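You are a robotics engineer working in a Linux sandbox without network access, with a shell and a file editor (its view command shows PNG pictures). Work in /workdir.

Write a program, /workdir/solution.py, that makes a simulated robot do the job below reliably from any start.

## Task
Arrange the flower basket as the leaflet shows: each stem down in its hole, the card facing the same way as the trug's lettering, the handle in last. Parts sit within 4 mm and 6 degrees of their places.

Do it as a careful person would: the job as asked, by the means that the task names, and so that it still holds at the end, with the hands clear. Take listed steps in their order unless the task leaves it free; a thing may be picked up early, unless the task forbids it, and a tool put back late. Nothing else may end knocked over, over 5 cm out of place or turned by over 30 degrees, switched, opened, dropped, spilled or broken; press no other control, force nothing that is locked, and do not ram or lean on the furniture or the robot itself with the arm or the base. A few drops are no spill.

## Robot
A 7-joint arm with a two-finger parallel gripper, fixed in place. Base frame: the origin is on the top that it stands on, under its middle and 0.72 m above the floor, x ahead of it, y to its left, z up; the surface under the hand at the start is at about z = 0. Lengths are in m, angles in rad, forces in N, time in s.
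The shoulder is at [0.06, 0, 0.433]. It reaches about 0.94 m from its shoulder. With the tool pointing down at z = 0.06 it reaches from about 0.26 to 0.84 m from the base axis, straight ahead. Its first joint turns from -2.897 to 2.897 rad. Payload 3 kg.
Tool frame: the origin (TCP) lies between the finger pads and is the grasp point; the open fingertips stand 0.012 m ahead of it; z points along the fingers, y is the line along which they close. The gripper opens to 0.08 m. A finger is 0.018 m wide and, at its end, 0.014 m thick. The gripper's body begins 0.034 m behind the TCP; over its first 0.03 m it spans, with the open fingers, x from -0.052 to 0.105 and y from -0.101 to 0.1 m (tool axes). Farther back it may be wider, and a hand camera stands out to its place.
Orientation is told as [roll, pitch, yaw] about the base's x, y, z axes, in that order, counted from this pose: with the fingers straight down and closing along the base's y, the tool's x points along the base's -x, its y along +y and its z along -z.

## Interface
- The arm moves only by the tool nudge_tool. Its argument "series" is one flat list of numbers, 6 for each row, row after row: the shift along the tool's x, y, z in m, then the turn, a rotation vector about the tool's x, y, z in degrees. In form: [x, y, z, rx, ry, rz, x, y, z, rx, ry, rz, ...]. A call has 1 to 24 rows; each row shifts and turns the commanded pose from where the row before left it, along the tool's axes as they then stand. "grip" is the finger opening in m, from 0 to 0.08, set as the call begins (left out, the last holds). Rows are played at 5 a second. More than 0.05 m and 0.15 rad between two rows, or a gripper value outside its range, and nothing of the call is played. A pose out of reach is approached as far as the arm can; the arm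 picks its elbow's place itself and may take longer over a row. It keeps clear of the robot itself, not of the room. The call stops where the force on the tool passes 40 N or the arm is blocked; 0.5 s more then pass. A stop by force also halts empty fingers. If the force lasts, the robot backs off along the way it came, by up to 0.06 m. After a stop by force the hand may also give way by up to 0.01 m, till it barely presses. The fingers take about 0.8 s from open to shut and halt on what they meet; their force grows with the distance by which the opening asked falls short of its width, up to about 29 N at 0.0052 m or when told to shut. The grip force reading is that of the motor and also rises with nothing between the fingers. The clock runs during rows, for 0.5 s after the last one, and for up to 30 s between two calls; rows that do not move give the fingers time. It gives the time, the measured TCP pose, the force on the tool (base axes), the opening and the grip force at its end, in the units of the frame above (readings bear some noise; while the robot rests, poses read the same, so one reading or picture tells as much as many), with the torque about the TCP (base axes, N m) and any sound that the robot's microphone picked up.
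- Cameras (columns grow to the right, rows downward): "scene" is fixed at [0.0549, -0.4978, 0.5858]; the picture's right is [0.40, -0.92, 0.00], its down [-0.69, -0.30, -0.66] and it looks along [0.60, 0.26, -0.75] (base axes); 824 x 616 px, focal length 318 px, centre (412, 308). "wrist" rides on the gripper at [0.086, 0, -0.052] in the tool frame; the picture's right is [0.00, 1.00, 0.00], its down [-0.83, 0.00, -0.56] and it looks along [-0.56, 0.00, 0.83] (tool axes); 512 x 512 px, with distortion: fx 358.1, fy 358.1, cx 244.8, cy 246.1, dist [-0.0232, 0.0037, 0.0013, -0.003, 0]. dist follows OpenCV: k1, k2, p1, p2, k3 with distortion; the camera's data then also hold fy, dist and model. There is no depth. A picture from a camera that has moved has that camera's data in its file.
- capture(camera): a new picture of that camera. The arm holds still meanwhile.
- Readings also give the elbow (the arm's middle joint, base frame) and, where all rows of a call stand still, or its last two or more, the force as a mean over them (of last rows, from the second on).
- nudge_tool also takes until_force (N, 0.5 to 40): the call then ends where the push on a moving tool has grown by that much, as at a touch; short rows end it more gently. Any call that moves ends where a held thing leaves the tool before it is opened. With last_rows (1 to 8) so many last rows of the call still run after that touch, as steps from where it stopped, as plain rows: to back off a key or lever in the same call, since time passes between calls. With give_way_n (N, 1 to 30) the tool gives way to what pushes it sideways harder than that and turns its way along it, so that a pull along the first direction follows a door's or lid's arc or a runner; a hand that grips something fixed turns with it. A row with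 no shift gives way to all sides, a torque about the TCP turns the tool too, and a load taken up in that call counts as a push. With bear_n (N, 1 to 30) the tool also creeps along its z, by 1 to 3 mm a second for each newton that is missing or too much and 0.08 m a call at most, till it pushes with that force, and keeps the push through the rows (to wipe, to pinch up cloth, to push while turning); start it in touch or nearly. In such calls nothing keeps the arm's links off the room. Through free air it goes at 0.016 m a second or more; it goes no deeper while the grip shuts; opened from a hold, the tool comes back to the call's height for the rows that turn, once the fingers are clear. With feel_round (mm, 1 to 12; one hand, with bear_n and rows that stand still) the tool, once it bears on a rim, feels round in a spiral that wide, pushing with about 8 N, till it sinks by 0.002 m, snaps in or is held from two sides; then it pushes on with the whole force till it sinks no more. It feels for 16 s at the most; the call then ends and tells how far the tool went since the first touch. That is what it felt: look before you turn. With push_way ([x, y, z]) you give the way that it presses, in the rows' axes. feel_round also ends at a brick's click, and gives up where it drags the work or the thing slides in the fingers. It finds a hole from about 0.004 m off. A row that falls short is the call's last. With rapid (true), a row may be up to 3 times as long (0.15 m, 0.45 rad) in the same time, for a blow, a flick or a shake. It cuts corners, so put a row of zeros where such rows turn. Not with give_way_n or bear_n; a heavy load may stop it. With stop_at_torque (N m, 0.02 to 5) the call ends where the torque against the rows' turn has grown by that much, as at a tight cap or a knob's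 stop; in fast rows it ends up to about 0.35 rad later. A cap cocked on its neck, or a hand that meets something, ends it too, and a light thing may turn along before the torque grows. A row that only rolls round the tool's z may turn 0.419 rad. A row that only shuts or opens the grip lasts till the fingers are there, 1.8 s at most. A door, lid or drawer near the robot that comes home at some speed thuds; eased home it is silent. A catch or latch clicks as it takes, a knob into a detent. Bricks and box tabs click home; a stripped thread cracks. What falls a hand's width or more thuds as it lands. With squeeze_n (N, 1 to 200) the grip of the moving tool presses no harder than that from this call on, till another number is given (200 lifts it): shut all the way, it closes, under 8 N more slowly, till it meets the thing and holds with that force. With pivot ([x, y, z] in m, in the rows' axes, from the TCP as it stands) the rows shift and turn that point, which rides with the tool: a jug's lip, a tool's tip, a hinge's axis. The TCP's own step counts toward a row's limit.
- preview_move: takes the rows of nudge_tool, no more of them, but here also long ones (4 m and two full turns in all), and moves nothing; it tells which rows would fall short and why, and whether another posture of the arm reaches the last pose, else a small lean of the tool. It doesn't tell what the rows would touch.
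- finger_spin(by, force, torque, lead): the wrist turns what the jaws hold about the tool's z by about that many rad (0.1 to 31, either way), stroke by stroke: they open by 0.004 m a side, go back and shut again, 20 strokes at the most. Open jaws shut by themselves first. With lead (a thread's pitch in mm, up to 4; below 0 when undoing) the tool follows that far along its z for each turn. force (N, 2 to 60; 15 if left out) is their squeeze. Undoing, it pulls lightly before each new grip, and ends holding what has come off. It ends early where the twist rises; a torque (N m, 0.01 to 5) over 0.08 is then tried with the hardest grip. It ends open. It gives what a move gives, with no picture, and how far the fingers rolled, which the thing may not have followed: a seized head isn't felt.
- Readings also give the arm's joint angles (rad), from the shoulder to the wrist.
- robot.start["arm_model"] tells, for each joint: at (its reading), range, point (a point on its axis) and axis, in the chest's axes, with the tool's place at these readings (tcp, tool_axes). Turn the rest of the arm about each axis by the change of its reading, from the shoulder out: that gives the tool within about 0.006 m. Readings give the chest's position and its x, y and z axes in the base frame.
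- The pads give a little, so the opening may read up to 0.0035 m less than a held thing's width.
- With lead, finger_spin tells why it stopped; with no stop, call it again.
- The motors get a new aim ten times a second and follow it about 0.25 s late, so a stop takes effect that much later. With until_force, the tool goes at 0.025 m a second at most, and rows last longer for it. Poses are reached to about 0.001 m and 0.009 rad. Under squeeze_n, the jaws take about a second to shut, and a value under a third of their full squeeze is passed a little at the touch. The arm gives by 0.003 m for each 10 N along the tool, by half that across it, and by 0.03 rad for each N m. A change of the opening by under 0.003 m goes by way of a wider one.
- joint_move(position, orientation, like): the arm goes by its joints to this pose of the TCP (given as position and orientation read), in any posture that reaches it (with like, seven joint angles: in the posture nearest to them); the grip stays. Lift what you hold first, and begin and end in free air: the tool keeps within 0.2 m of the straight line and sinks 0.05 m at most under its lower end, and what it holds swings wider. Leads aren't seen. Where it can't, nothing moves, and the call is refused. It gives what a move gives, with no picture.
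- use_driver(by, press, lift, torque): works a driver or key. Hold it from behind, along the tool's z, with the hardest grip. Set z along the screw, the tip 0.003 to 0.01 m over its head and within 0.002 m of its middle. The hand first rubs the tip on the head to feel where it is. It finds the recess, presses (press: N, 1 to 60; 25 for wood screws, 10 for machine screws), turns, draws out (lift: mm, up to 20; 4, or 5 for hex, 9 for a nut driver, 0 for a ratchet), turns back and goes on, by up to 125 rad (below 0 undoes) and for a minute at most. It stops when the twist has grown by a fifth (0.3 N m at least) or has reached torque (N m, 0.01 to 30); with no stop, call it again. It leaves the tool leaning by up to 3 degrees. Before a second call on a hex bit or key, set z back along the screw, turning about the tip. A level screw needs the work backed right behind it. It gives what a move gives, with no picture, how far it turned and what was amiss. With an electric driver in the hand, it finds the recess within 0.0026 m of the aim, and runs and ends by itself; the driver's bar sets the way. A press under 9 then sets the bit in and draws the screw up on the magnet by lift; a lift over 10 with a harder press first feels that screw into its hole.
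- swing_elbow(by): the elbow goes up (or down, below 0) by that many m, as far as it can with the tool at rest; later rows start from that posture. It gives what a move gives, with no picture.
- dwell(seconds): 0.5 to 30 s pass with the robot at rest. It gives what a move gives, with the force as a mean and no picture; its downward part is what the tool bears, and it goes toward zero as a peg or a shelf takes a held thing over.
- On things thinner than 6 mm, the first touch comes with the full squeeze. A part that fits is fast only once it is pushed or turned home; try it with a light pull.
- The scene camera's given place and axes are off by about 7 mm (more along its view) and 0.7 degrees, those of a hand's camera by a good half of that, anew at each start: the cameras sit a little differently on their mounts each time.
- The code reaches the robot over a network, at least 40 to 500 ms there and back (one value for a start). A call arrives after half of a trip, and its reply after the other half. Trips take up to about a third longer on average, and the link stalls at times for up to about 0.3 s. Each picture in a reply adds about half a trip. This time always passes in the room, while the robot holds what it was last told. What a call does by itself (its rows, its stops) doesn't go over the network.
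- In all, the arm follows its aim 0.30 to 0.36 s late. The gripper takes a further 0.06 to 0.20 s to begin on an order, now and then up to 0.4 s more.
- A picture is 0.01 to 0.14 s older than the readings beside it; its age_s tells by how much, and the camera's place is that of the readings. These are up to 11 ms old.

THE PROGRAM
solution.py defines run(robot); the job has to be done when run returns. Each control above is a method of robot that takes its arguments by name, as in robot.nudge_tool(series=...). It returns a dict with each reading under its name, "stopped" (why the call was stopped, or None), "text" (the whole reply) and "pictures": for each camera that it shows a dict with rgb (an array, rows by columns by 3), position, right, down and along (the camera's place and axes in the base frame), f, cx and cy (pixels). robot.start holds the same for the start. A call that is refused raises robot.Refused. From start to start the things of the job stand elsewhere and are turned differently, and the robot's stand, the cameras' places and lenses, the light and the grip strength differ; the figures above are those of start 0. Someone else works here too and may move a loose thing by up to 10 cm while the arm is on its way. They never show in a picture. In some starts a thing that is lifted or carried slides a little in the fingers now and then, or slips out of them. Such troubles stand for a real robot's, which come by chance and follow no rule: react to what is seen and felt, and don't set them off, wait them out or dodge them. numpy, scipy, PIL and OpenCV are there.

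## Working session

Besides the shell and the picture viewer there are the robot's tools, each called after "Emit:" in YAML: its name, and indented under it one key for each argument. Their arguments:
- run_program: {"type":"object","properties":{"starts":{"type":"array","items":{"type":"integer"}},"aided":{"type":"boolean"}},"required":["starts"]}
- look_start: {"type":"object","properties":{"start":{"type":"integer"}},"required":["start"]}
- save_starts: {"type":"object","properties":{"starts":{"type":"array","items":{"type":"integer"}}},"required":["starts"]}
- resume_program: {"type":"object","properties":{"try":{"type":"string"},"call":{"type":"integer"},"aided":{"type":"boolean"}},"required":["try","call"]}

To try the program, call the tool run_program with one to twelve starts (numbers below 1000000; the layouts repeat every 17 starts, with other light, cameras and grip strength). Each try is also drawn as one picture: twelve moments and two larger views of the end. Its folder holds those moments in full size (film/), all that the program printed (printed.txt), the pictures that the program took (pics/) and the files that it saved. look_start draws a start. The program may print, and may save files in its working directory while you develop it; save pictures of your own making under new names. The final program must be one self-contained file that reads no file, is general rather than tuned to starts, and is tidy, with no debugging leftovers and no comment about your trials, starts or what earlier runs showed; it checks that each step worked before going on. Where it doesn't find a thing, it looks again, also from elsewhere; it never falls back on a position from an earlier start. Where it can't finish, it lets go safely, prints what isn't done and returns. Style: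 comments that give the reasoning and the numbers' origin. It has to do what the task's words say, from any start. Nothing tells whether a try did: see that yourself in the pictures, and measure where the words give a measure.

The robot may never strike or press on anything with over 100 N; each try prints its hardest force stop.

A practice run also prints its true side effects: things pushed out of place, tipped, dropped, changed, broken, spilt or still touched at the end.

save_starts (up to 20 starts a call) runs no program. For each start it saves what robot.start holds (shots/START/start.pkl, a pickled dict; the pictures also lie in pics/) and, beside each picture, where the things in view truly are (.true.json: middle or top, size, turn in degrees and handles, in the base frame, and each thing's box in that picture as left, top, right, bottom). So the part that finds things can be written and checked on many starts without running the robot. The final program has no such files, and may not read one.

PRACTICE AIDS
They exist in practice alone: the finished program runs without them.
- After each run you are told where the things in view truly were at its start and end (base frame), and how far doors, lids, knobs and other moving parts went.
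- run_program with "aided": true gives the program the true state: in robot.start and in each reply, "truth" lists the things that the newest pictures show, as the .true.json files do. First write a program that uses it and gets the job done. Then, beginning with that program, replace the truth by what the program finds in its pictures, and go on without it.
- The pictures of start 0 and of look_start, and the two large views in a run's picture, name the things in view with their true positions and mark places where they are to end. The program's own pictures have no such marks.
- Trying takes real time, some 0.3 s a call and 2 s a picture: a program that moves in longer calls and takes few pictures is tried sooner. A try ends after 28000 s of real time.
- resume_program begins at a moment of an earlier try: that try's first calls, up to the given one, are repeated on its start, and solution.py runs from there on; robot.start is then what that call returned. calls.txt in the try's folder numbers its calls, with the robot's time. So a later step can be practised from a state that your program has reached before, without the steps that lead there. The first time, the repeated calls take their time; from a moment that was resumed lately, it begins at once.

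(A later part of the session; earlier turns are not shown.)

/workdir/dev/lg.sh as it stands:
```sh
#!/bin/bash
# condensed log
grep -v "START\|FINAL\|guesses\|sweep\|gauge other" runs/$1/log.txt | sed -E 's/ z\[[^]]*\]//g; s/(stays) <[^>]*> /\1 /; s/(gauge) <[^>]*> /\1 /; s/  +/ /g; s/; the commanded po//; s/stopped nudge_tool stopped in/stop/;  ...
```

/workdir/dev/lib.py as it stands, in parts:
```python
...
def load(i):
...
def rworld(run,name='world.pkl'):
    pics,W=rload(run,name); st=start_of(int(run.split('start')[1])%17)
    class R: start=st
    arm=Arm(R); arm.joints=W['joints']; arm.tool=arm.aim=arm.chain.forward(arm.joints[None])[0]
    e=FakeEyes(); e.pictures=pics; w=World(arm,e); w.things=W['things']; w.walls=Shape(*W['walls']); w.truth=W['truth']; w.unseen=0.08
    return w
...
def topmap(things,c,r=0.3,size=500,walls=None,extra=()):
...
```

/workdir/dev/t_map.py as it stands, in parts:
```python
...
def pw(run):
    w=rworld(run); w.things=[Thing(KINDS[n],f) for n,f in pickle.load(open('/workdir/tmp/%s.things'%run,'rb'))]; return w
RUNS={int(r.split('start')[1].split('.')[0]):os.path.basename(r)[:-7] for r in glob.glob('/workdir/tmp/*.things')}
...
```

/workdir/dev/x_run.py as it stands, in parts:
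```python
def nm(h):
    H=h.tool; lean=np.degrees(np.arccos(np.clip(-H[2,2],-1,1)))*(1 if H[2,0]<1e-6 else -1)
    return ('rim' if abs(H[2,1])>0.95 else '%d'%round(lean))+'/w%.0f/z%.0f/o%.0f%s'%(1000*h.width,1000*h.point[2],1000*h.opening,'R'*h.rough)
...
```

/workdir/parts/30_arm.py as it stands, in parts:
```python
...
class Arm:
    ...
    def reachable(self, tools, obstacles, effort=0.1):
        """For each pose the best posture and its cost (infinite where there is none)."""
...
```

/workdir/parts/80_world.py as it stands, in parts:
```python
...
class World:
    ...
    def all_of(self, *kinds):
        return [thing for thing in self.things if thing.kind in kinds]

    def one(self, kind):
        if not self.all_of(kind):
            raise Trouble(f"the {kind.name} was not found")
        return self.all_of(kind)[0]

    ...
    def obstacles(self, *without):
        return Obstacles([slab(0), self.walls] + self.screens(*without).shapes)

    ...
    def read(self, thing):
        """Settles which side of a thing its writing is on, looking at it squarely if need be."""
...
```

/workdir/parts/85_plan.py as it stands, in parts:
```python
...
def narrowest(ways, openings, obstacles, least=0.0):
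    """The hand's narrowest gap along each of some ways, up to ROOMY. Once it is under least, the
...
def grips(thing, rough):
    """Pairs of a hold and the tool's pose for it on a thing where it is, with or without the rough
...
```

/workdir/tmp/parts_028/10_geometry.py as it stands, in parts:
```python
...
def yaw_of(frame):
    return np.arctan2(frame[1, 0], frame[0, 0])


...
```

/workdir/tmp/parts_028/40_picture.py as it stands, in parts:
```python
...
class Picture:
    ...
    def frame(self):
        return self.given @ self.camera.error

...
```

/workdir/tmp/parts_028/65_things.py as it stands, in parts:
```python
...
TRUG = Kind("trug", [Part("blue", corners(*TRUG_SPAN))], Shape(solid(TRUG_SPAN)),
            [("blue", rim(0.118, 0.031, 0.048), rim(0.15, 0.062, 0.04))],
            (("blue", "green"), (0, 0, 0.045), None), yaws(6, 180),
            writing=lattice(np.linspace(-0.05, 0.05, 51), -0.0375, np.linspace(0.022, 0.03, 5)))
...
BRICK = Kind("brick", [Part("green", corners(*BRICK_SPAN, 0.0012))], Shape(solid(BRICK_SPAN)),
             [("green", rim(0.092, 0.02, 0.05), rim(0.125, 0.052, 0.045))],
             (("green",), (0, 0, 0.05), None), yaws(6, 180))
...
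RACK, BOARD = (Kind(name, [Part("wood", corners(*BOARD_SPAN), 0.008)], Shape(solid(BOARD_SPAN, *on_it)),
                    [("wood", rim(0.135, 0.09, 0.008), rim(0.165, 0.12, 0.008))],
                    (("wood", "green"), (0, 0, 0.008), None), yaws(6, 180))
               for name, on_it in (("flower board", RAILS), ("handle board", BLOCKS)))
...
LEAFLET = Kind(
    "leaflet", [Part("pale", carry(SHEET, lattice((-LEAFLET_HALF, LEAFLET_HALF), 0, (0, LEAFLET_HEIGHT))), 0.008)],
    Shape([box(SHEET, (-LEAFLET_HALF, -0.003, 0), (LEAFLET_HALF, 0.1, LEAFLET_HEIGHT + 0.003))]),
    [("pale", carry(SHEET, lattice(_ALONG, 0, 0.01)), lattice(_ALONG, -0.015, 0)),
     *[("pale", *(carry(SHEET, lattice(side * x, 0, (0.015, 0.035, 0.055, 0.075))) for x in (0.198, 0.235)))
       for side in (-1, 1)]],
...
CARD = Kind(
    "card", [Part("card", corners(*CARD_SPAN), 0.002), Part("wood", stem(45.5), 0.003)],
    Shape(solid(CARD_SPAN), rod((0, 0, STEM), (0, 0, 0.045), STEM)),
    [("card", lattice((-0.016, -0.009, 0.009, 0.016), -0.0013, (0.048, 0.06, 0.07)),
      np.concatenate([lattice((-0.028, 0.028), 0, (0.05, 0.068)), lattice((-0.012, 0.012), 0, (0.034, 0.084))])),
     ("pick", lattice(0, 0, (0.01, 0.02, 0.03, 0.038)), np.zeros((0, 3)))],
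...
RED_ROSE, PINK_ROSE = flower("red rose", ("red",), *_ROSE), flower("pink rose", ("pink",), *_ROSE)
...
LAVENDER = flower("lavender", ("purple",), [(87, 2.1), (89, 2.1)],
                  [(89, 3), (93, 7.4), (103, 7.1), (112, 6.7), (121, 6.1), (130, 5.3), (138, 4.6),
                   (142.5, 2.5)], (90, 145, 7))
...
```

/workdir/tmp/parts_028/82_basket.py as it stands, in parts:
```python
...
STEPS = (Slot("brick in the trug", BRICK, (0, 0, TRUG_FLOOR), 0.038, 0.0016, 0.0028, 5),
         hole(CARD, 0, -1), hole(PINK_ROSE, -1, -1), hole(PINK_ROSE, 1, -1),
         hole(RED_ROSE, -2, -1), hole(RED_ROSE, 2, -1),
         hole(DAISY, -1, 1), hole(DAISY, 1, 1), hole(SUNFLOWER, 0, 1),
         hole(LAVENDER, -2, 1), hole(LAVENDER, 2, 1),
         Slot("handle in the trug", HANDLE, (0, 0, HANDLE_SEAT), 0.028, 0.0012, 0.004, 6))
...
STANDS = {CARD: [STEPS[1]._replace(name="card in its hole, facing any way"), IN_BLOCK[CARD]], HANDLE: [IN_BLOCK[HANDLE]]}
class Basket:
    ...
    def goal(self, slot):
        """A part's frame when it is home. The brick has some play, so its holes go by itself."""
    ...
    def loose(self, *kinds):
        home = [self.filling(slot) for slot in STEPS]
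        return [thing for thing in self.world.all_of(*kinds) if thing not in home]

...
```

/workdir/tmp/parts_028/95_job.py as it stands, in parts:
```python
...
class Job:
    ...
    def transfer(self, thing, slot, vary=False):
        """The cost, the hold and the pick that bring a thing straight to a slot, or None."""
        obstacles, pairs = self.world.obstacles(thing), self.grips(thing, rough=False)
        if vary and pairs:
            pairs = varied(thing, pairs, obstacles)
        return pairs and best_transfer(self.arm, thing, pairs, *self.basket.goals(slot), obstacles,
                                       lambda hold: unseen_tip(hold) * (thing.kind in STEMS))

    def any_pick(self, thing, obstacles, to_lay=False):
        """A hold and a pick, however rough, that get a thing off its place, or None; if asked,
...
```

View /workdir/tmp/v1.png

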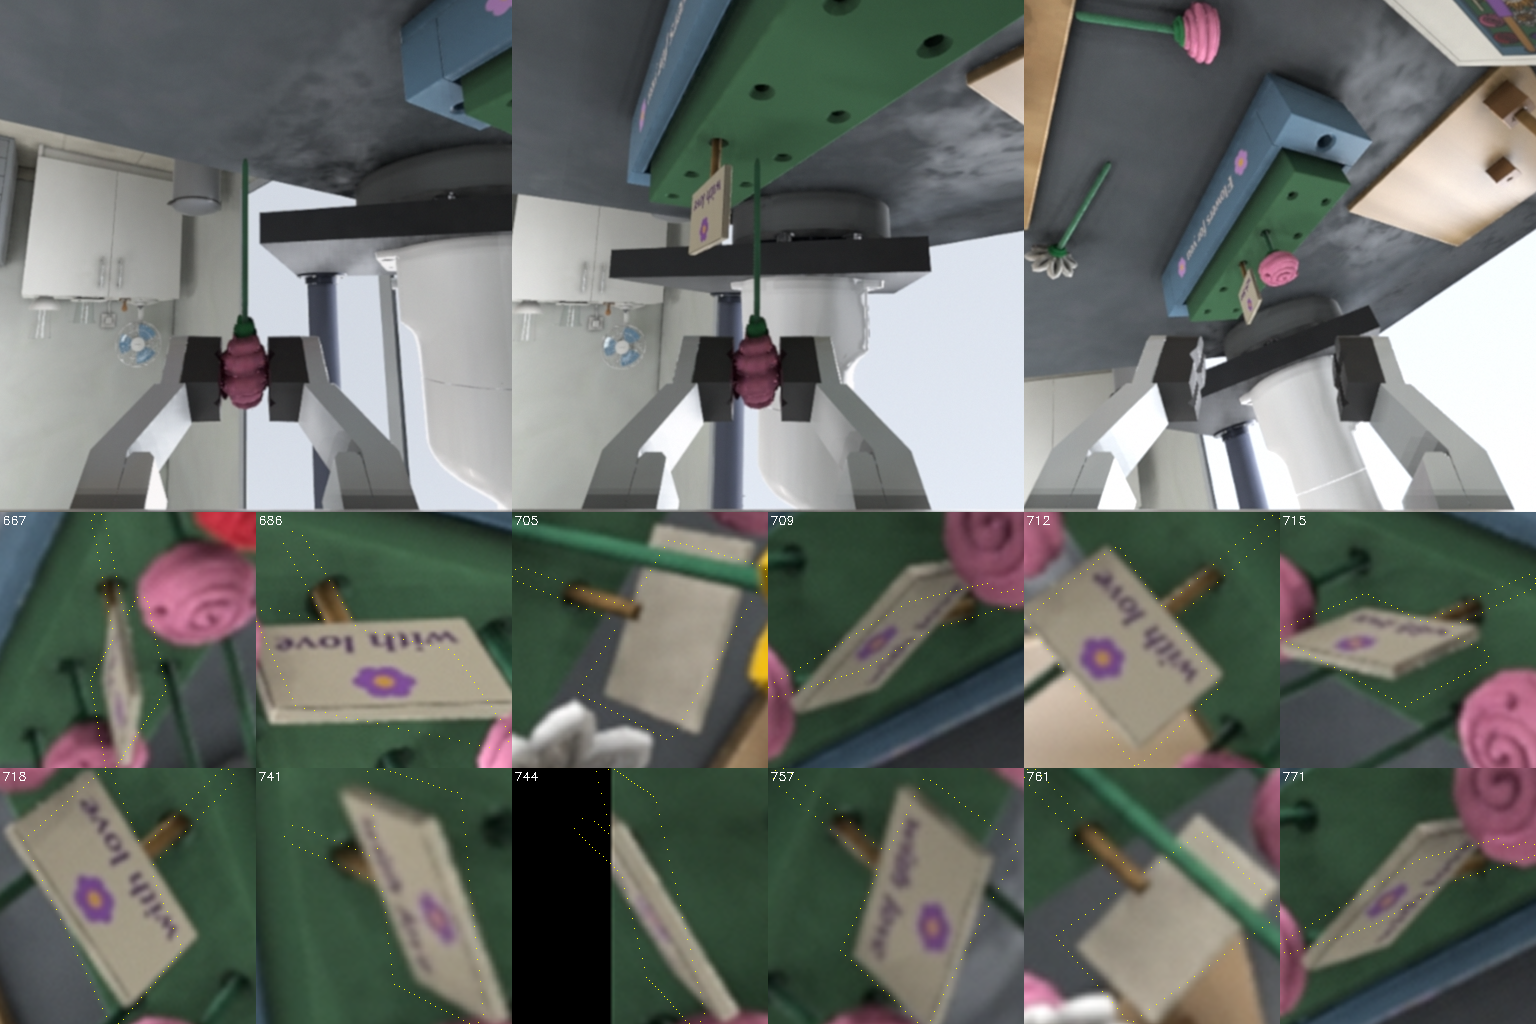

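```bash
cd /workdir; cat > tmp/c1.py <<'EOF'
import pickle,sys,glob,numpy as np
for f in sorted(glob.glob('/workdir/runs/0[23]*_start*/end.pkl')):
    W=pickle.load(open(f,'rb')); last=None; out=[]
    for i,p in enumerate(W['pics']):
        L=[t for t in p['truth'] if 'card' in t['name']]
        if not L or abs(L[0]['centre'][2]-0.079)>0.002: last=None; continue
        n=sum(1 for t in p['truth'] if 'chenille' in t['name'] and t['centre'][2]>0.07 and np.hypot(*np.subtract(t['centre'],L[0]['centre'])[:2])<0.1)
        if last is not None and abs(L[0]['yaw']-last)>1.5: out.append((p['call'],n,L[0]['yaw']-last))
        last=L[0]['yaw']
    if out: print(f[14:26],out)
EOF
python3 tmp/c1.py; dev/lg.sh 030_start101 200 | grep -i "PLAN\|LAY\|MISHAP\|START\|no route" | cut -c1-190 | head -50; cat tmp/d53.py | head -30; cat dev/t_map.py | head -40
```

```text
025_start81/ [(538, 9, -2.0)]
030_start99/ [(317, 1, 14.0)]
[111|158|36] PLAN brick in the trug 1.26 <brick [0.307 0.049 0.037] err[-0.3 -0.4 -0. ] dtilt0 dyaw-0.4> -12/w54/z54/o80
[156|241|41] PLAN card in hole 3 of the front row 0.538 <card [0.371 0.006 0.045] err[-0.8 0.4 -0. ] dtilt-1 dyaw0.3> 9/w40/z66/o58
[201|318|46] PLAN pink rose in hole 2 of the front row inf None None
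[201|318|48] LAY ANEW <pink rose [0.219 0.506 0.023] err[-0.2 -0.2 -0.2] dtilt0> 90/w4/z34/o20 0.793
[224|359|52] PLAN pink rose in hole 2 of the front row 0.74 <pink rose [0.021 0.376 0.015] err[ 0.5 0.4 -0.1] dtilt0> 45/w30/z63/o46
[251|406|54] PLAN pink rose in hole 4 of the front row inf None None
[251|406|54] LAY ANEW <pink rose [0.246 0.249 0.015] err[ 0.1 -0.1 -0. ] dtilt-0> -105/w4/z34/o20 1.33
[276|459|61] PLAN pink rose in hole 4 of the front row 0.755 <pink rose [0.05 0.4 0.013] err[ 0.4 -0.5 -1.8] dtilt-5> 45/w30/z63/o46
[280|467|62] MISHAP the pink rose is no longer where it was
[292|484|65] PLAN pink rose in hole 4 of the front row 1.14 <pink rose [-0.018 0.386 0.015] err[ 0.3 -0.7 -0. ] dtilt-0> 55/w30/z63/o46
[331|544|67] PLAN red rose in hole 1 of the front row 2.34 <red rose [0.157 0.795 0.015] err[-0.6 0. -0. ] dtilt0> 75/w30/z63/o38
[331|544|68] LAY ANEW <red rose [0.157 0.795 0.015] err[-0.6 0. -0. ] dtilt0> 55/w4/z34/o20 1.15
[354|589|72] PLAN red rose in hole 1 of the front row 0.532 <red rose [0.051 0.355 0.01 ] err[-0.1 -0.4 0.1] dtilt-1> 55/w30/z63/o46
[366|612|73] MISHAP the red rose slipped out
[385|632|77] PLAN red rose in hole 1 of the front row 0.762 <red rose [0.053 0.365 0.015] err[-1. -0.3 0. ] dtilt-0> 45/w30/z63/o46
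[428|693|78] PLAN red rose in hole 5 of the front row inf None None
[428|693|83] PLAN red rose in hole 5 of the front row inf None None
[428|693|91] MISHAP the red rose is out of the hand's reach
[435|714|92] PLAN red rose in hole 5 of the front row inf None None
[435|714|96] PLAN red rose in hole 5 of the front row inf None None
[435|714|105] MISHAP the red rose is out of the hand's reach
[442|735|105] PLAN red rose in hole 5 of the front row inf None None
[442|735|110] PLAN red rose in hole 5 of the front row inf None None
[442|735|119] MISHAP the red rose is out of the hand's reach
[449|757|120] PLAN red rose in hole 5 of the front row inf None None
[449|757|125] PLAN red rose in hole 5 of the front row inf None None
[449|757|133] MISHAP the red rose is out of the hand's reach
[456|778|134] PLAN red rose in hole 5 of the front row inf None None
[456|778|139] PLAN red rose in hole 5 of the front row inf None None
[456|778|149] MISHAP the red rose is out of the hand's reach
[463|801|150] PLAN red rose in hole 5 of the front row inf None None
[463|801|155] PLAN red rose in hole 5 of the front row inf None None
[463|801|164] MISHAP the red rose is out of the hand's reach
[470|822|164] PLAN red rose in hole 5 of the front row inf None None
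[470|822|170] PLAN red rose in hole 5 of the front row inf None None
[470|822|178] MISHAP the red rose is out of the hand's reach
[477|844|179] PLAN red rose in hole 5 of the front row inf None None
[477|844|184] PLAN red rose in hole 5 of the front row inf None None
[477|844|193] MISHAP the red rose is out of the hand's reach
[484|865|194] PLAN red rose in hole 5 of the front row inf None None
[484|865|199] PLAN red rose in hole 5 of the front row inf None None
[484|865|209] MISHAP the red rose is out of the hand's reach
[491|888|210] PLAN red rose in hole 5 of the front row inf None None
[491|888|216] PLAN red rose in hole 5 of the front row inf None None
[491|888|225] MISHAP the red rose is out of the hand's reach
exec(open('dev/lib.py').read())
def job_of(w):
    j=Job.__new__(Job); j.world=w; j.arm=w.arm; j.basket=Basket(w); j.failed=[]; j.laid=Counter(); return j
if __name__=='__main__' and 'd53' in sys.argv[0]:
  w=rworld('019_start53','end.pkl'); arm=w.arm; th=w.one(BRICK); ob=w.obstacles(th); job=job_of(w)
  h,m=job.any_pick(th,ob,True); print(h,m)
  w.things.remove(th)
  for k in (BRICK,CARD,HANDLE):
    t0=time.process_time(); g,c=job.resting_places(k); hh=h if k is BRICK else HOLDS[k][0]; s=best_setting(arm,k,g,c,hh.tool,hh.width,ob); print(k.name,len(g),np.sort(c)[:4],s and (s.cost,(s.stops[1]@inverse(hh.tool))[:3,2:]),time.process_time()-t0)
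  for r in sorted(glob.glob('runs/019*/world.pkl')):
    w=rworld(r.split('/')[1]); w.things.remove(w.one(BRICK)); g,c=job_of(w).resting_places(BRICK); print(r,len(g),c.min(initial=9))
exec(open('/workdir/dev/lib.py').read())
tmap=topmap
def topmap(w,size=640,c=None,r=0.55):
    im=np.full((size,size,3),40,np.uint8)
    pts=np.concatenate([t.points for t in w.things]+[np.zeros((1,3))]); c=(pts.min(0)+pts.max(0))/2 if c is None else c
    px=lambda P:np.round(np.stack([size/2-(P[...,1]-c[1])*size/2/r,size/2-(P[...,0]-c[0])*size/2/r],-1)).astype(np.int32)
    def bx(f,h,col,fill=False):
        P=cv2.convexHull(px(carry(f,corners(-h,h))))
        cv2.fillConvexPoly(im,P,col) if fill else cv2.polylines(im,[P],True,col,1)
    for f,h in w.walls.boxes: bx(f,h,(70,70,70) if h[2]>0.6 else (50,60,80),True)
    for f,h in STAND.boxes: bx(f,h,(200,200,200))
    for t in w.things:
        col=PAL.get(t.kind.marks[0][0],(255,255,255)); s=t.shape()
        for f,h in s.boxes: bx(f,h,col)
        for b in s.balls: cv2.circle(im,tuple(map(int,px(b[:3]))),max(1,int(b[3]*size/2/r)),col,-1)
    T=w.one(TRUG).frame; cv2.line(im,*[tuple(map(int,p)) for p in px(carry(T,[(-0.05,-0.04,0),(0.05,-0.04,0)]))],(0,255,255),2)
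    return im
def pw(run):
    w=rworld(run); w.things=[Thing(KINDS[n],f) for n,f in pickle.load(open('/workdir/tmp/%s.things'%run,'rb'))]; return w
RUNS={int(r.split('start')[1].split('.')[0]):os.path.basename(r)[:-7] for r in glob.glob('/workdir/tmp/*.things')}
if __name__=='__main__' and 'map' in sys.argv[0]:
    ims=[]
    for k in sys.argv[1:]:
        im=topmap(pw(RUNS[int(k)]),600); cv2.putText(im,k,(5,20),0,0.7,(255,255,255)); ims.append(im)
    cv2.imwrite('/workdir/tmp/a.png',np.vstack([np.hstack(ims[i:i+3]) for i in range(0,len(ims),3)]))
```

```bash
cd /workdir; export OMP_NUM_THREADS=1; cat parts/75_room.py; sed -n 70,140p dev/lib.py | cut -c1-220; ls runs | grep -E "start(16|33|50|67|84)$"; grep -h "LAY ANEW" runs/025_start84/log.txt | cut -c1-200; cat > tmp/f1.py <<'EOF'
exec(open('/workdir/dev/t_map.py').read())
def job_of(w):
    j=Job.__new__(Job); j.world=w; j.arm=w.arm; j.basket=Basket(w); j.failed=[]; j.laid=Counter(); return j
if 'f1' in sys.argv[0]:
  ims=[]
  for r in ('030_start101','030_start88'):
    w=rworld(r,'end.pkl'); ims.append(topmap(w,600))
  ims.append(topmap(pw(RUNS[16]),600))
  cv2.imwrite('/workdir/tmp/a.png',np.hstack(ims))
EOF
python3 tmp/f1.py
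```

```text
# ---------------------------------------------------------------------------------------------
# The room: the walls, and the table next door.
# ---------------------------------------------------------------------------------------------

SKEW = 0.07  # rad by which the leaflet may stand askew of the walls


def beyond(frame, half, height):
    """All that lies past a line along frame's x, on its +y side. The line's direction is unsure,
    so it bends inward from half a length either side of the origin."""
    return [box(frame @ flat_pose(side * half, 0, -side * SKEW), (-3, 0, -1), (3, 1, height))
            for side in (-1, 1)]


def table_side(pictures, frame, first):
    """Walks outward along frame's y, from first on, till the table's grey ends or no picture shows
    more of it. Returns how far that is, and whether something coloured lies beyond."""
    offsets = np.arange(first - 0.02, first + 0.9, 0.01)
    places = carry(frame, lattice(np.linspace(-0.3, 0.3, 31), offsets, 0)).reshape(31, -1, 3)
    steps, tints, count = (np.zeros((31, len(offsets) - 4)) for _ in range(3))
    for picture in pictures:
        pixels = picture.pixels(places)
        shades, seen = np.log(picture.sample(picture.balanced(), pixels) + 1e-3), picture.shows(pixels)
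        both = seen[:, 4:] & seen[:, :-4]
        steps += both * (shades[:, 4:] - shades[:, :-4]).max(-1)
        tints += both * np.ptp(shades[:, 4:], axis=-1)
        count += both
    # Over 40 mm the table's own shade changes by under 10 %; wall and wood are brighter by 25 %.
    edge, shown = steps > 0.2 * count + 1e-9, (count > 0).sum(0)
    ends = (edge.sum(0) > 0.6 * shown) | (shown < 8)
    end = ends.argmax() if ends.any() else len(ends) - 1
    coloured = (tints > 0.3 * count + 1e-9)[:, end:end + 5].sum() > 0.4 * shown[end:end + 5].sum()
    return offsets[end + 2], coloured


def room(leaflet, inside, pictures):
    """The leaflet stands against the back wall. Past each side of the table there is either
    another wall or, if it is coloured, a table with things up to 60 mm high on it."""
    boxes = beyond(leaflet @ pose((0, LEAFLET_DEPTH, 0)), 0.1, 2)
    for side in (-1, 1):
        frame = leaflet @ flat_pose(0, -0.15, side * np.pi / 2)
        first = carry(inverse(frame), inside)[:, 1].max()
        offset, coloured = table_side(pictures, frame, first + 0.01)
        boxes += beyond(frame @ pose((0, offset, 0)), 0.1, 0.06 if coloured else 2)
    return Shape(boxes)
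    px=p.pixels(th.points if pts is None else pts); c=(px.min(0)+px.max(0))/2; r=min(max((px.max(0)-px.min(0)).max()/2*margin,15),300); z=size/2/r
    M=np.array([[z,0,size/2-c[0]*z],[0,z,size/2-c[1]*z]]); im=cv2.warpAffine(maskim(p) if mask else np.clip(bgr(p)*gain,0,255).astype(np.uint8),M,(size,size),flags=cv2.INTER_CUBIC)
    q=p.pixels(outline(th.kind.parts,th.frame,p)[0])@M[:,:2].T+M[:,2]
    for x,y in q: cv2.circle(im,(int(round(x)),int(round(y))),0,col,-1)
    cv2.putText(im,str(getattr(p,'call','')),(2,12),0,0.4,(255,255,255))
    return im
class FakeEyes: pass
def rworld(run,name='world.pkl'):
    pics,W=rload(run,name); st=start_of(int(run.split('start')[1])%17)
    class R: start=st
    arm=Arm(R); arm.joints=W['joints']; arm.tool=arm.aim=arm.chain.forward(arm.joints[None])[0]
    e=FakeEyes(); e.pictures=pics; w=World(arm,e); w.things=W['things']; w.walls=Shape(*W['walls']); w.truth=W['truth']; w.unseen=0.08
    return w
def wpics(run,name='end.pkl'):
    """pictures by call number"""
    d='/workdir/runs/'+run; W=pickle.load(open(d+'/'+name,'rb')); cam=Camera(); cam.error=W['error']; cam.balance=W['balance']; out={}
    files=sorted(glob.glob(d+'/pics/*_wrist.png'),key=lambda f:int(os.path.basename(f).split('_')[0]))[1:]
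    js=[json.load(open(f[:-3]+'json')) for f in files]; i=0
    for m in W['pics']:
        eye=carry(m['tool'],(0.086,0,-0.052))
        while i<len(files) and norm(eye-js[i]['position'])>0.004: i+=1
        if i==len(files): break
        j=dict(js[i]); j['rgb']=cv2.imread(files[i])[...,::-1]; i+=1
        p=Picture(j,cam); p.__dict__.update(m); blank_fingers(p,p.tool,p.width); out[m['call']]=p
    W['things']=[Thing(KINDS[n],f) for n,f in W['things']]
    return out,W
def held_thing(p,kind):
    src=np.concatenate([q.points for q in kind.parts]); dst=carry(p.tool,np.concatenate(p.held))
    R,_=Rotation.align_vectors(dst-dst.mean(0),src-src.mean(0)); R=R.as_matrix(); return Thing(kind,pose(dst.mean(0)-R@src.mean(0),R))
def topmap(things,c,r=0.3,size=500,walls=None,extra=()):
    im=np.full((size,size,3),60,np.uint8); s=size/2/r
    P=lambda p:(np.column_stack([size/2-(p[:,1]-c[1])*s,size/2-(p[:,0]-c[0])*s])).round().astype(np.int32)
    COL={'trug':(200,120,40),'brick':(40,160,40),'red rose':(0,0,255),'pink rose':(200,150,255),'daisy':(255,255,255),'sunflower':(0,230,255),'lavender':(255,60,170),'handle':(60,140,200),'card':(220,220,220),'leaflet':(
    items=[(STAND,(110,110,110))]+([(walls,(30,30,90))] if walls else [])+[(t.shape(),COL.get(t.kind.name,(70,110,150))) for t in sorted(things,key=lambda t:t.kind not in CARRIERS)]+[(e,(0,255,0)) for e in extra]
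    for sh,col in items:
        for f,h in sh.boxes:
            H=cv2.convexHull(P(carry(f,corners(-h,h))))
            if col!=(0,255,0): cv2.fillConvexPoly(im,H,col)
            cv2.polylines(im,[H],True,(0,0,0) if col!=(0,255,0) else col,1)
        for b,p in zip(sh.balls,P(sh.balls[:,:3])): cv2.circle(im,tuple(map(int,p)),max(int(b[3]*s),1),col,-1)
    return im
def handshape(tool,opening):
    m,h,_=hand_boxes(opening); return Shape(list(zip(tool@pose(m),h)))
010_start16
017_start50
025_start84
[127|235|37] LAY ANEW <pink rose [0.218 0.506 0.023] z[ 0.05  1.   -0.  ] err[-0.6  0.3 -0. ] dtilt0> 90/w4/z34/o20 0.803
[167|313|41] LAY ANEW <pink rose [0.246 0.249 0.015] z[0.75 0.66 0.  ] err[-0.1 -0.5  0.2] dtilt-0> -105/w4/z34/o20 1.32
[213|410|50] LAY ANEW <red rose [0.157 0.794 0.015] z[ 0.67 -0.74  0.  ] err[-1.3 -0.8  0. ] dtilt-0> 55/w4/z34/o20 1.14
[261|509|64] LAY ANEW <lavender [0.38  0.707 0.08 ] z[0.   0.01 1.  ] err[-2.9  1.  -0.5] dtilt-0> 45/w14/z118/o30 0.382
[282|550|68] LAY ANEW <lavender [0.381 0.605 0.08 ] z[-0.   -0.01  1.  ] err[ 0.3  0.1 -0.5] dtilt-1> -75/w14/z118/o30 0.382
[303|594|71] LAY ANEW <red rose [0.47  0.74  0.015] z[-0.66 -0.75 -0.  ] err[-1.3  0.3  0.1] dtilt0> 70/w30/z63/o46R 3.39
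[368|716|78] LAY ANEW <daisy [0.417 0.454 0.012] z[ 0.01 -0.98  0.19] err[-1.5  0.2 -0.2] dtilt0> rim/w13/z102/o29R 2.16
```

View /workdir/tmp/a.png

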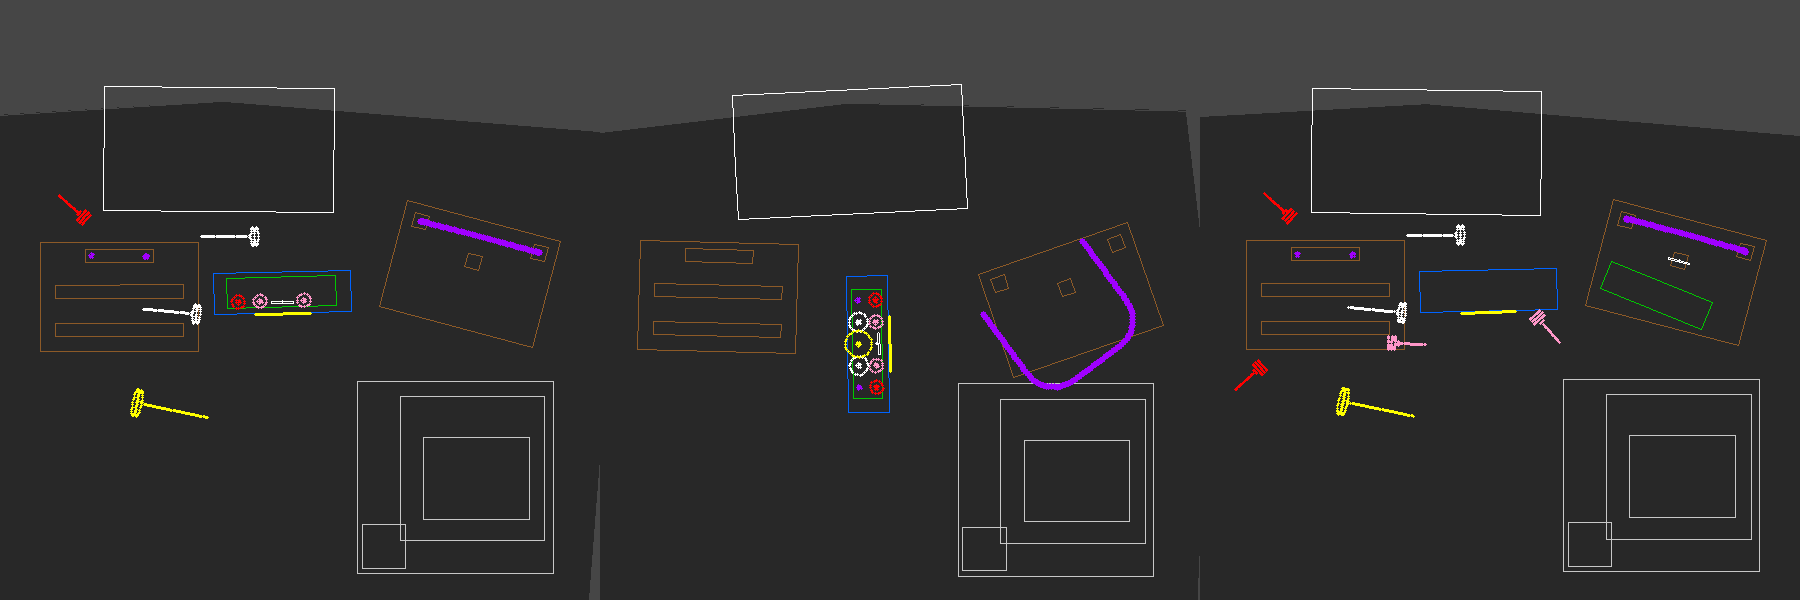

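```bash
cd /workdir; export OMP_NUM_THREADS=1; cat parts/65_things.py | sed -n 1,223p | cut -c1-170; cat > tmp/f2.py <<'EOF'
exec(open('/workdir/tmp/f1.py').read())
exec(open('/workdir/dev/x_run.py').read().split('def _key')[0])
w=rworld('030_start101','end.pkl'); job=job_of(w); th=job.basket.loose(RED_ROSE)[0]; arm=w.arm
print(arm.joints)
for name,wo in (('lav',w.all_of(LAVENDER)),('lav+leaf',w.all_of(LAVENDER,LEAFLET)),('lav+rack',w.all_of(LAVENDER,RACK)),('lav+basket',w.all_of(LAVENDER,PINK_ROSE,CARD,RED_ROSE))):
    ob=w.obstacles(th,*wo); f=job.any_pick(th,ob); print(name,f and (nm(f[0]),f[1].cost,f[1].joints))
    pairs=job.grips(th,True); tools=np.array([t for _,t in pairs]); op=np.array([h.opening for h,_ in pairs])
    g=narrowest([tools],op,ob,-1); J,c=arm.reachable(tools,ob)
    print('  n',len(pairs),'reach',np.isfinite(c).sum(),'gap>0',(g>0).sum(),'best gap among reachable',np.sort(g[np.isfinite(c)])[-5:])
print(w.one(LEAFLET).frame[:2,3],[t for t in w.truth if 'leaflet' in t['name']][:1]); print(pw(RUNS[16]).one(LEAFLET).frame[:2,3])
EOF
python3 -W ignore tmp/f2.py | cut -c1-400
```

```text
# ---------------------------------------------------------------------------------------------
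# The things of the job. Their measures were taken from calibrated pictures of the hand's camera.
# ---------------------------------------------------------------------------------------------

# A convex piece of one colour; its outline is checked every spacing m and counts by trust.
Part = namedtuple("Part", "colour points spacing trust", defaults=(0.004, 1.0))


@dataclass(eq=False)
class Kind:
    name: str
    parts: list        # what a fit sees
    shape: Shape       # what the hand keeps off
    marks: list        # for a search: each a colour, points that have it, and points that do not
    anchor: tuple      # where a search begins: colours, point, and radius (None: stands flat)
    turns: np.ndarray  # the orientations that a search tries
    end_on: tuple = (1, 0, 0)  # how badly it shows from along each of its axes
    writing: list = ()         # points on its writing: 2 mm apart along it, five across
    drum: tuple = None         # a flower's head: from z, to z, radius


@dataclass(eq=False)
class Thing:
    kind: Kind
    frame: np.ndarray

    def shape(self, frame=None):
        frame = self.frame if frame is None else frame
        boxes, balls = self.kind.shape
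        return Shape([(frame @ own, half) for own, half in boxes], carry_balls(frame, balls))

    def balls(self, tool):
        """The thing as balls in a tool's axes; each box is filled with them."""
        balls = [self.kind.shape.balls[::2]]
        for frame, half in self.kind.shape.boxes:
            radius = np.clip(half.min(), 0.003, 0.01)
            inner = lattice(*[np.linspace(-each, each, int(1.2 * each / radius) + 2)
                              for each in np.maximum(half - radius, 0)])
            balls.append(np.column_stack([carry(frame, inner), np.full(len(inner), radius)]))
        return carry_balls(inverse(tool) @ self.frame, np.concatenate(balls))

    @property
    def upright(self):
        return self.frame[2, 2] > 0.7

    @property
    def anchor(self):
        return carry(self.frame, self.kind.anchor[1])

    @property
    def points(self):
        return carry(self.frame, np.concatenate([part.points for part in self.kind.parts]))

    @property
    def middle(self):
        return (self.points.min(0) + self.points.max(0)) / 2


def lattice(xs, ys, zs):
    return np.array(list(itertools.product(*map(np.atleast_1d, (xs, ys, zs)))), float)


def corners(low, high, bevel=0.0):
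    middle, half = np.add(low, high) / 2, np.subtract(high, low) / 2
    insets = bevel * (1 - np.eye(3)) if bevel else np.zeros((1, 3))
    return (middle + lattice(*[(-1, 1)] * 3) * (half - insets[:, None])).reshape(-1, 3)


def lathe(*profile, count=20):
    """Rings round the z axis, each given as (z, radius) in mm."""
    ring = heading(np.arange(count) * 2 * np.pi / count)
    return np.concatenate([z * UP + radius * ring for z, radius in profile]) / 1000


def tube(start, end, radius):
    first, second = across(unit(np.subtract(end, start)))
    ring = lathe((0, 1000 * radius), count=12)[:, :2] @ np.array([first, second])
    return np.concatenate([start + ring, end + ring])


def stem(length):
    """A flower's stem or the card's pick: 3.9 mm thick, with a round tip."""
    return lathe((0.4, 1), (2, 1.95), (length, 1.95), count=12)


def rim(half_x, half_y, z):
    """Points round a rectangle."""
    return np.concatenate([lattice(half_x * np.linspace(-0.85, 0.85, 5), (-half_y, half_y), z),
                           lattice((-half_x, half_x), half_y * np.linspace(-0.7, 0.7, 3), z)])


def solid(*spans):
    return [box(np.eye(4), low, high) for low, high in spans]


def yaws(step, whole=360):
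    return spin(np.radians(np.arange(0, whole, step))[:, None] * UP)


def leaning(step):
    """The ways in which a flat thing may stand, lie, or lean on something."""
    return np.concatenate([yaws(step, 180)] + [yaws(step) @ spin((tilt, 0, 0)) for tilt in np.radians((25, 48, 70, 90))])


STEM = 0.002

# The trug: origin under its middle, x along it, the lettering on its -y side.
TRUG_SPAN = (-0.1255, -0.0375, 0), (0.1255, 0.0375, 0.05)
TRUG = Kind("trug", [Part("blue", corners(*TRUG_SPAN))], Shape(solid(TRUG_SPAN)),
            [("blue", rim(0.118, 0.031, 0.048), rim(0.15, 0.062, 0.04))],
            (("blue", "green"), (0, 0, 0.045), None), yaws(6, 180),
            writing=lattice(np.linspace(-0.05, 0.05, 51), -0.0375, np.linspace(0.022, 0.03, 5)))
TRUG_FLOOR, HANDLE_SEAT = 0.012, 0.022

# The brick: origin under its middle, x along it; five holes in each of two rows.
BRICK_SPAN = (-0.1, -0.027, 0), (0.1, 0.027, 0.058)
BRICK = Kind("brick", [Part("green", corners(*BRICK_SPAN, 0.0012))], Shape(solid(BRICK_SPAN)),
             [("green", rim(0.092, 0.02, 0.05), rim(0.125, 0.052, 0.045))],
             (("green",), (0, 0, 0.05), None), yaws(6, 180))
BRICK_TOP, HOLE_PITCH, HOLE_ROW, HOLE_DEPTH = 0.058, 0.04, 0.016, 0.028
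HOLES = lattice(HOLE_PITCH * np.arange(-2, 3), (-HOLE_ROW, HOLE_ROW), BRICK_TOP)

# The two boards: origin under the middle; the flowers' one has three rails, the other three blocks.
BOARD_TOP = 0.008
BOARD_SPAN = (-0.145, -0.1, 0), (0.145, 0.1, BOARD_TOP)
RAILS = [((-half, y - 0.012, 0), (half, y + 0.012, 0.034))
         for half, y in ((0.117, -0.06), (0.117, 0.01), (0.062, 0.075))]
BLOCKS = [((x - 0.013, y - 0.013, 0), (x + 0.013, y + 0.013, 0.036))
          for x, y in ((-0.113, 0.07), (0.113, 0.07), (0, 0.023))]
RACK, BOARD = (Kind(name, [Part("wood", corners(*BOARD_SPAN), 0.008)], Shape(solid(BOARD_SPAN, *on_it)),
                    [("wood", rim(0.135, 0.09, 0.008), rim(0.165, 0.12, 0.008))],
                    (("wood", "green"), (0, 0, 0.008), None), yaws(6, 180))
               for name, on_it in (("flower board", RAILS), ("handle board", BLOCKS)))

# The leaflet: origin under the middle of its front foot, y toward the wall. It leans back.
LEAFLET_LEAN, LEAFLET_HALF, LEAFLET_HEIGHT, LEAFLET_DEPTH = 0.468, 0.21, 0.297, 0.193
SHEET, _ALONG = pose(rotation=spin((-LEAFLET_LEAN, 0, 0))), np.linspace(-0.2, 0.2, 12)
LEAFLET = Kind(
    "leaflet", [Part("pale", carry(SHEET, lattice((-LEAFLET_HALF, LEAFLET_HALF), 0, (0, LEAFLET_HEIGHT))), 0.008)],
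    Shape([box(SHEET, (-LEAFLET_HALF, -0.003, 0), (LEAFLET_HALF, 0.1, LEAFLET_HEIGHT + 0.003))]),
    [("pale", carry(SHEET, lattice(_ALONG, 0, 0.01)), lattice(_ALONG, -0.015, 0)),
     *[("pale", *(carry(SHEET, lattice(side * x, 0, (0.015, 0.035, 0.055, 0.075))) for x in (0.198, 0.235)))
       for side in (-1, 1)]],
    (("pale",), (0, 0.006, 0.012), None), yaws(2))

# The handle: origin between the tips of its legs, x along its bar, z up.
LEG_X, BAR_Z, CANE, WRAP, WRAP_HALF, BEND = 0.113, 0.195, 0.005, 0.0072, 0.035, 0.06
_ANGLES = np.linspace(0, np.pi / 2, 7)
_HALF_ARCH = np.array([(LEG_X, 0, 0.028), (LEG_X, 0, 0.08), *np.column_stack(
    [LEG_X - BEND + BEND * np.cos(_ANGLES), 0 * _ANGLES, BAR_Z - BEND + BEND * np.sin(_ANGLES)]),
    (WRAP_HALF, 0, BAR_Z)])
CANES = [(a * (side, 1, 1), b * (side, 1, 1)) for side in (-1, 1) for a, b in zip(_HALF_ARCH, _HALF_ARCH[1:])]
TIPS = [(np.array((x, 0, 0)), np.array((x, 0, 0.028))) for x in (-LEG_X, LEG_X)]
_WRAP = (-WRAP_HALF, 0, BAR_Z), (WRAP_HALF, 0, BAR_Z)
HANDLE = Kind(
    "handle", [Part("purple", tube(*_WRAP, WRAP), 0.002)] + [Part("wood", tube(a, b, CANE)) for a, b in CANES],
    Shape(balls=np.concatenate([rod(*_WRAP, WRAP)] + [rod(a, b, CANE + 0.001) for a, b in CANES + TIPS])),
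    [("purple", lattice(np.linspace(-0.03, 0.03, 7), 0, BAR_Z),
      np.concatenate([lattice((-0.048, 0.048), 0, BAR_Z), lattice(0, (-0.02, 0.02), BAR_Z)])),
     ("wood", np.array([(a + b) / 2 for a, b in CANES]), lattice((-0.14, 0.14), 0, (0.1, 0.17)))],
    (("purple",), (0, 0, BAR_Z), 0.018), leaning(3), end_on=(1.5, 0, 1.5))

# The card: origin at the tip of its pick, z up, the print on its -y side.
CARD_SPAN = (-0.02, -0.0026, 0.0455), (0.02, 0, 0.074)
CARD = Kind(
    "card", [Part("card", corners(*CARD_SPAN), 0.002), Part("wood", stem(45.5), 0.003)],
    Shape(solid(CARD_SPAN), rod((0, 0, STEM), (0, 0, 0.045), STEM)),
    [("card", lattice((-0.016, -0.009, 0.009, 0.016), -0.0013, (0.048, 0.06, 0.07)),
      np.concatenate([lattice((-0.028, 0.028), 0, (0.05, 0.068)), lattice((-0.012, 0.012), 0, (0.034, 0.084))])),
     ("pick", lattice(0, 0, (0.01, 0.02, 0.03, 0.038)), np.zeros((0, 3)))],
    (("card",), (0, 0, 0.06), 0.017), leaning(6), end_on=(1.5, 0, 2),
    writing=lattice(np.linspace(-0.012, 0.012, 13), -0.0013, (0.052, 0.055, 0.062, 0.065, 0.068)))

# Flowers: origin at the stem's tip, z toward the head. A search tries 1500 even directions.
_RISE = np.linspace(-0.9999, 0.9999, 1500)
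_AXES = heading(np.arange(1500) * 2.39996) * np.sqrt(1 - _RISE[:, None] ** 2) + _RISE[:, None] * UP
ANY_AXIS = spin(unit(np.cross(UP, _AXES)) * np.arccos(_RISE)[:, None])


def flower(name, colours, calyx, head, drum):
    """A flower from the (z, radius) profiles of its calyx and its head, in mm. To the touch the
    head is a drum, given as (from z, to z, radius)."""
    neck, (widest, radius) = calyx[0][0], max(head, key=lambda ring: ring[1])
    middle = (head[0][0] + head[-1][0]) / 2
    parts = [Part("green", stem(neck), 0.002),
             Part(colours[0], lathe(*head), 0.002, 0.15), Part("green", lathe(*calyx), 0.002, 0.15)]
    along = np.linspace(3, calyx[-1][0], 12)
    inner = [(z, 0.7 * r) for z, r in head[1:] if r > 0.6 * radius]
    marks = [(colours[0], lathe(*inner, count=6), lathe((widest, 1.4 * radius + 6), count=8)),
             ("green", lattice(0, 0, along / 1000), lathe((along[3], 12), (along[6], 12), count=5))]
    balls = [rod((0, 0, STEM), (0, 0, neck / 1000), STEM)]
    low, high, wide = drum
    for z, r in calyx + [(z, wide) for z in np.linspace(low + 3, high - 3, (high - low) // 6)]:
        ring = lathe((z, max(r - 3, 0)), count=int(max(1, 1.3 * (r - 3))))
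        balls.append(np.column_stack([ring, np.full(len(ring), 0.003)]))
    return Kind(name, parts, Shape(balls=np.concatenate(balls)), marks,
                (colours, (0, 0, middle / 1000), max(radius, 14) / 1000), ANY_AXIS, end_on=(0, 0, 2),
                drum=np.array(drum) / 1000)


_ROSE = ([(46.5, 4), (51, 7)], [(52.5, 8), (56, 12), (60, 14.5), (66, 14), (69.5, 10.3), (71, 4)],
         (54, 72, 15))
RED_ROSE, PINK_ROSE = flower("red rose", ("red",), *_ROSE), flower("pink rose", ("pink",), *_ROSE)
DAISY = flower("daisy", ("pale", "yellow"), [(86.5, 4.5), (93, 7)],
               [(94, 5), (97, 13), (102, 19.5), (105, 18)], (95, 108, 20))
SUNFLOWER = flower("sunflower", ("yellow",), [(120.5, 4.5), (127, 7)],
                   [(128, 7), (131, 17), (136, 26.3), (138.5, 25)], (129, 142, 27))
LAVENDER = flower("lavender", ("purple",), [(87, 2.1), (89, 2.1)],
                  [(89, 3), (93, 7.4), (103, 7.1), (112, 6.7), (121, 6.1), (130, 5.3), (138, 4.6),
                   (142.5, 2.5)], (90, 145, 7))
ROSES = (RED_ROSE, PINK_ROSE)


def lying(kind, point, yaw, floor=0.0, tip_floor=0.0):
    """A flower that lies with its head at a point and its stem trailing behind a heading; its x
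    points down. With no floor for the tip it balances level on its head, as roses do."""
    low, high, radius = kind.drum
    rise = 0 if tip_floor is None else np.arctan((floor + radius - tip_floor - STEM) / (low - STEM))
    rotation = spin(yaw * UP) @ spin((0, np.pi / 2 - rise, 0))
    head = (point[0], point[1], floor + radius * np.cos(rise) + (high - low) / 2 * np.sin(rise))
    return pose(head, rotation) @ pose((0, 0, -(low + high) / 2))
[ 1.344  0.737 -0.124  1.443 -0.475  0.518 -3.105]
lav None
  n 232 reach 154 gap>0 0 best gap among reachable [-0.0059 -0.0056 -0.0056 -0.0035 -0.0019]
lav+leaf ('65/w30/z63/o46', np.float64(1.4518776181530149), array([ 1.1484,  1.1779, -0.0936,  1.2928, -0.1404,  0.2523, -2.7244]))
  n 232 reach 164 gap>0 38 best gap among reachable [0.005 0.005 0.005 0.005 0.005]
lav+rack ('49/w30/z63/o41R', np.float64(1.9440526849905944), array([ 1.3252,  1.2319, -0.3142,  1.247 , -1.1682,  0.2858, -1.2233]))
  n 232 reach 154 gap>0 4 best gap among reachable [-0.0031 -0.0019 -0.0018  0.0004  0.0028]
lav+basket None
  n 232 reach 154 gap>0 0 best gap among reachable [-0.0059 -0.0056 -0.0056 -0.0035 -0.0019]
[0.466  0.4736] [{'name': 'basket leaflet', 'centre': [0.559, 0.474, 0.133], 'size': [0.42, 0.193, 0.265], 'yaw': -90.0, 'tilt': 0, 'foot_top_z': [0.0, 0.265]}]
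[0.4584 0.4713]
```

```bash
cd /workdir; export OMP_NUM_THREADS=1; grep -v "LAY ANEW" tmp/dry_c.txt | cut -c1-150 | head -12; grep -h "PLAN card" runs/028_start91/log.txt runs/02[0-7]_start{6,23,40,57,74}/log.txt 2>/dev/null | cut -c1-200; cat > tmp/f3.py <<'EOF'
exec(open('/workdir/tmp/f1.py').read())
exec(open('/workdir/dev/x_run.py').read().split('def _key')[0])
for w in pw(RUNS[6]),rworld('028_start91'):
    job=job_of(w); th=w.one(CARD); arm=w.arm; w.one(BRICK).frame=job.basket.goal(STEPS[0])
    print(RUNS[6],th.frame[:3,3],np.degrees(yaw_of(th.frame)),w.one(TRUG).frame[:3,3],np.degrees(yaw_of(w.one(TRUG).frame)))
    for slot in [STEPS[1]]+STANDS[CARD]:
        f=job.transfer(th,slot); print(slot.name,f and (f[0],nm(f[1])))
    f=job.any_pick(th,w.obstacles(th)); print('any',f and (nm(f[0]),f[1].cost))
cv2.imwrite('/workdir/tmp/a.png',np.hstack([topmap(pw(RUNS[6]),600),topmap(w,600),topmap(rworld('027_start2','end.pkl'),600)]))
EOF
python3 -W ignore tmp/f3.py | cut -c1-400
```

```text
LAYOUT 0
END 0 undone 0 t 756 cpu 63 calls 332 pics 71
LAYOUT 4
END 4 undone 0 t 761 cpu 73 calls 348 pics 72
LAYOUT 5
END 5 undone 0 t 704 cpu 71 calls 315 pics 70
LAYOUT 6
Trying again: the card is out of the hand's reach.
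  [42|28] MISHAP the card is out of the hand's reach
Trying again: the card is out of the hand's reach.
  [50|48] MISHAP the card is out of the hand's reach
Trying again: the card is out of the hand's reach.
[103|215|35] PLAN card in hole 3 of the front row 3.4 <card [ 0.121 -0.236  0.045] z[-0.01  0.02  1.  ] err[-0.2  0.1  0. ] dtilt-1 dyaw1.1> 9/w40/z66/o58
[147|339|49] PLAN card in hole 3 of the front row 3.07 <card [0.327 0.252 0.005] z[ 0.9   0.43 -0.04] err[-0.3 -0.2  1. ] dtilt-4 dyaw-0.3> -75/w40/z61/o56
[107|193|21] PLAN card in hole 3 of the front row 3.42 <card [ 0.121 -0.236  0.045] z[-0.02  0.02  1.  ] err[-0.1 -0.4 -0. ] dtilt-1 dyaw0.5> 9/w40/z66/o58
011_start6 [ 0.1211 -0.2372  0.008 ] -135.23803280111943 [ 0.3879 -0.0348  0.    ] -138.69381038466761
card in hole 3 of the front row None
card in its hole, facing any way None
card in its block None
any None
011_start6 [ 0.121  -0.2367  0.008 ] -134.86781869296948 [ 0.3875 -0.0345 -0.    ] -138.70904227822638
card in hole 3 of the front row (np.float64(3.4022452637043177), '9/w40/z66/o58')
card in its hole, facing any way (np.float64(3.257272248960873), '9/w40/z66/o58')
card in its block None
any ('9/w40/z66/o58', np.float64(2.9707365158224897))
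```

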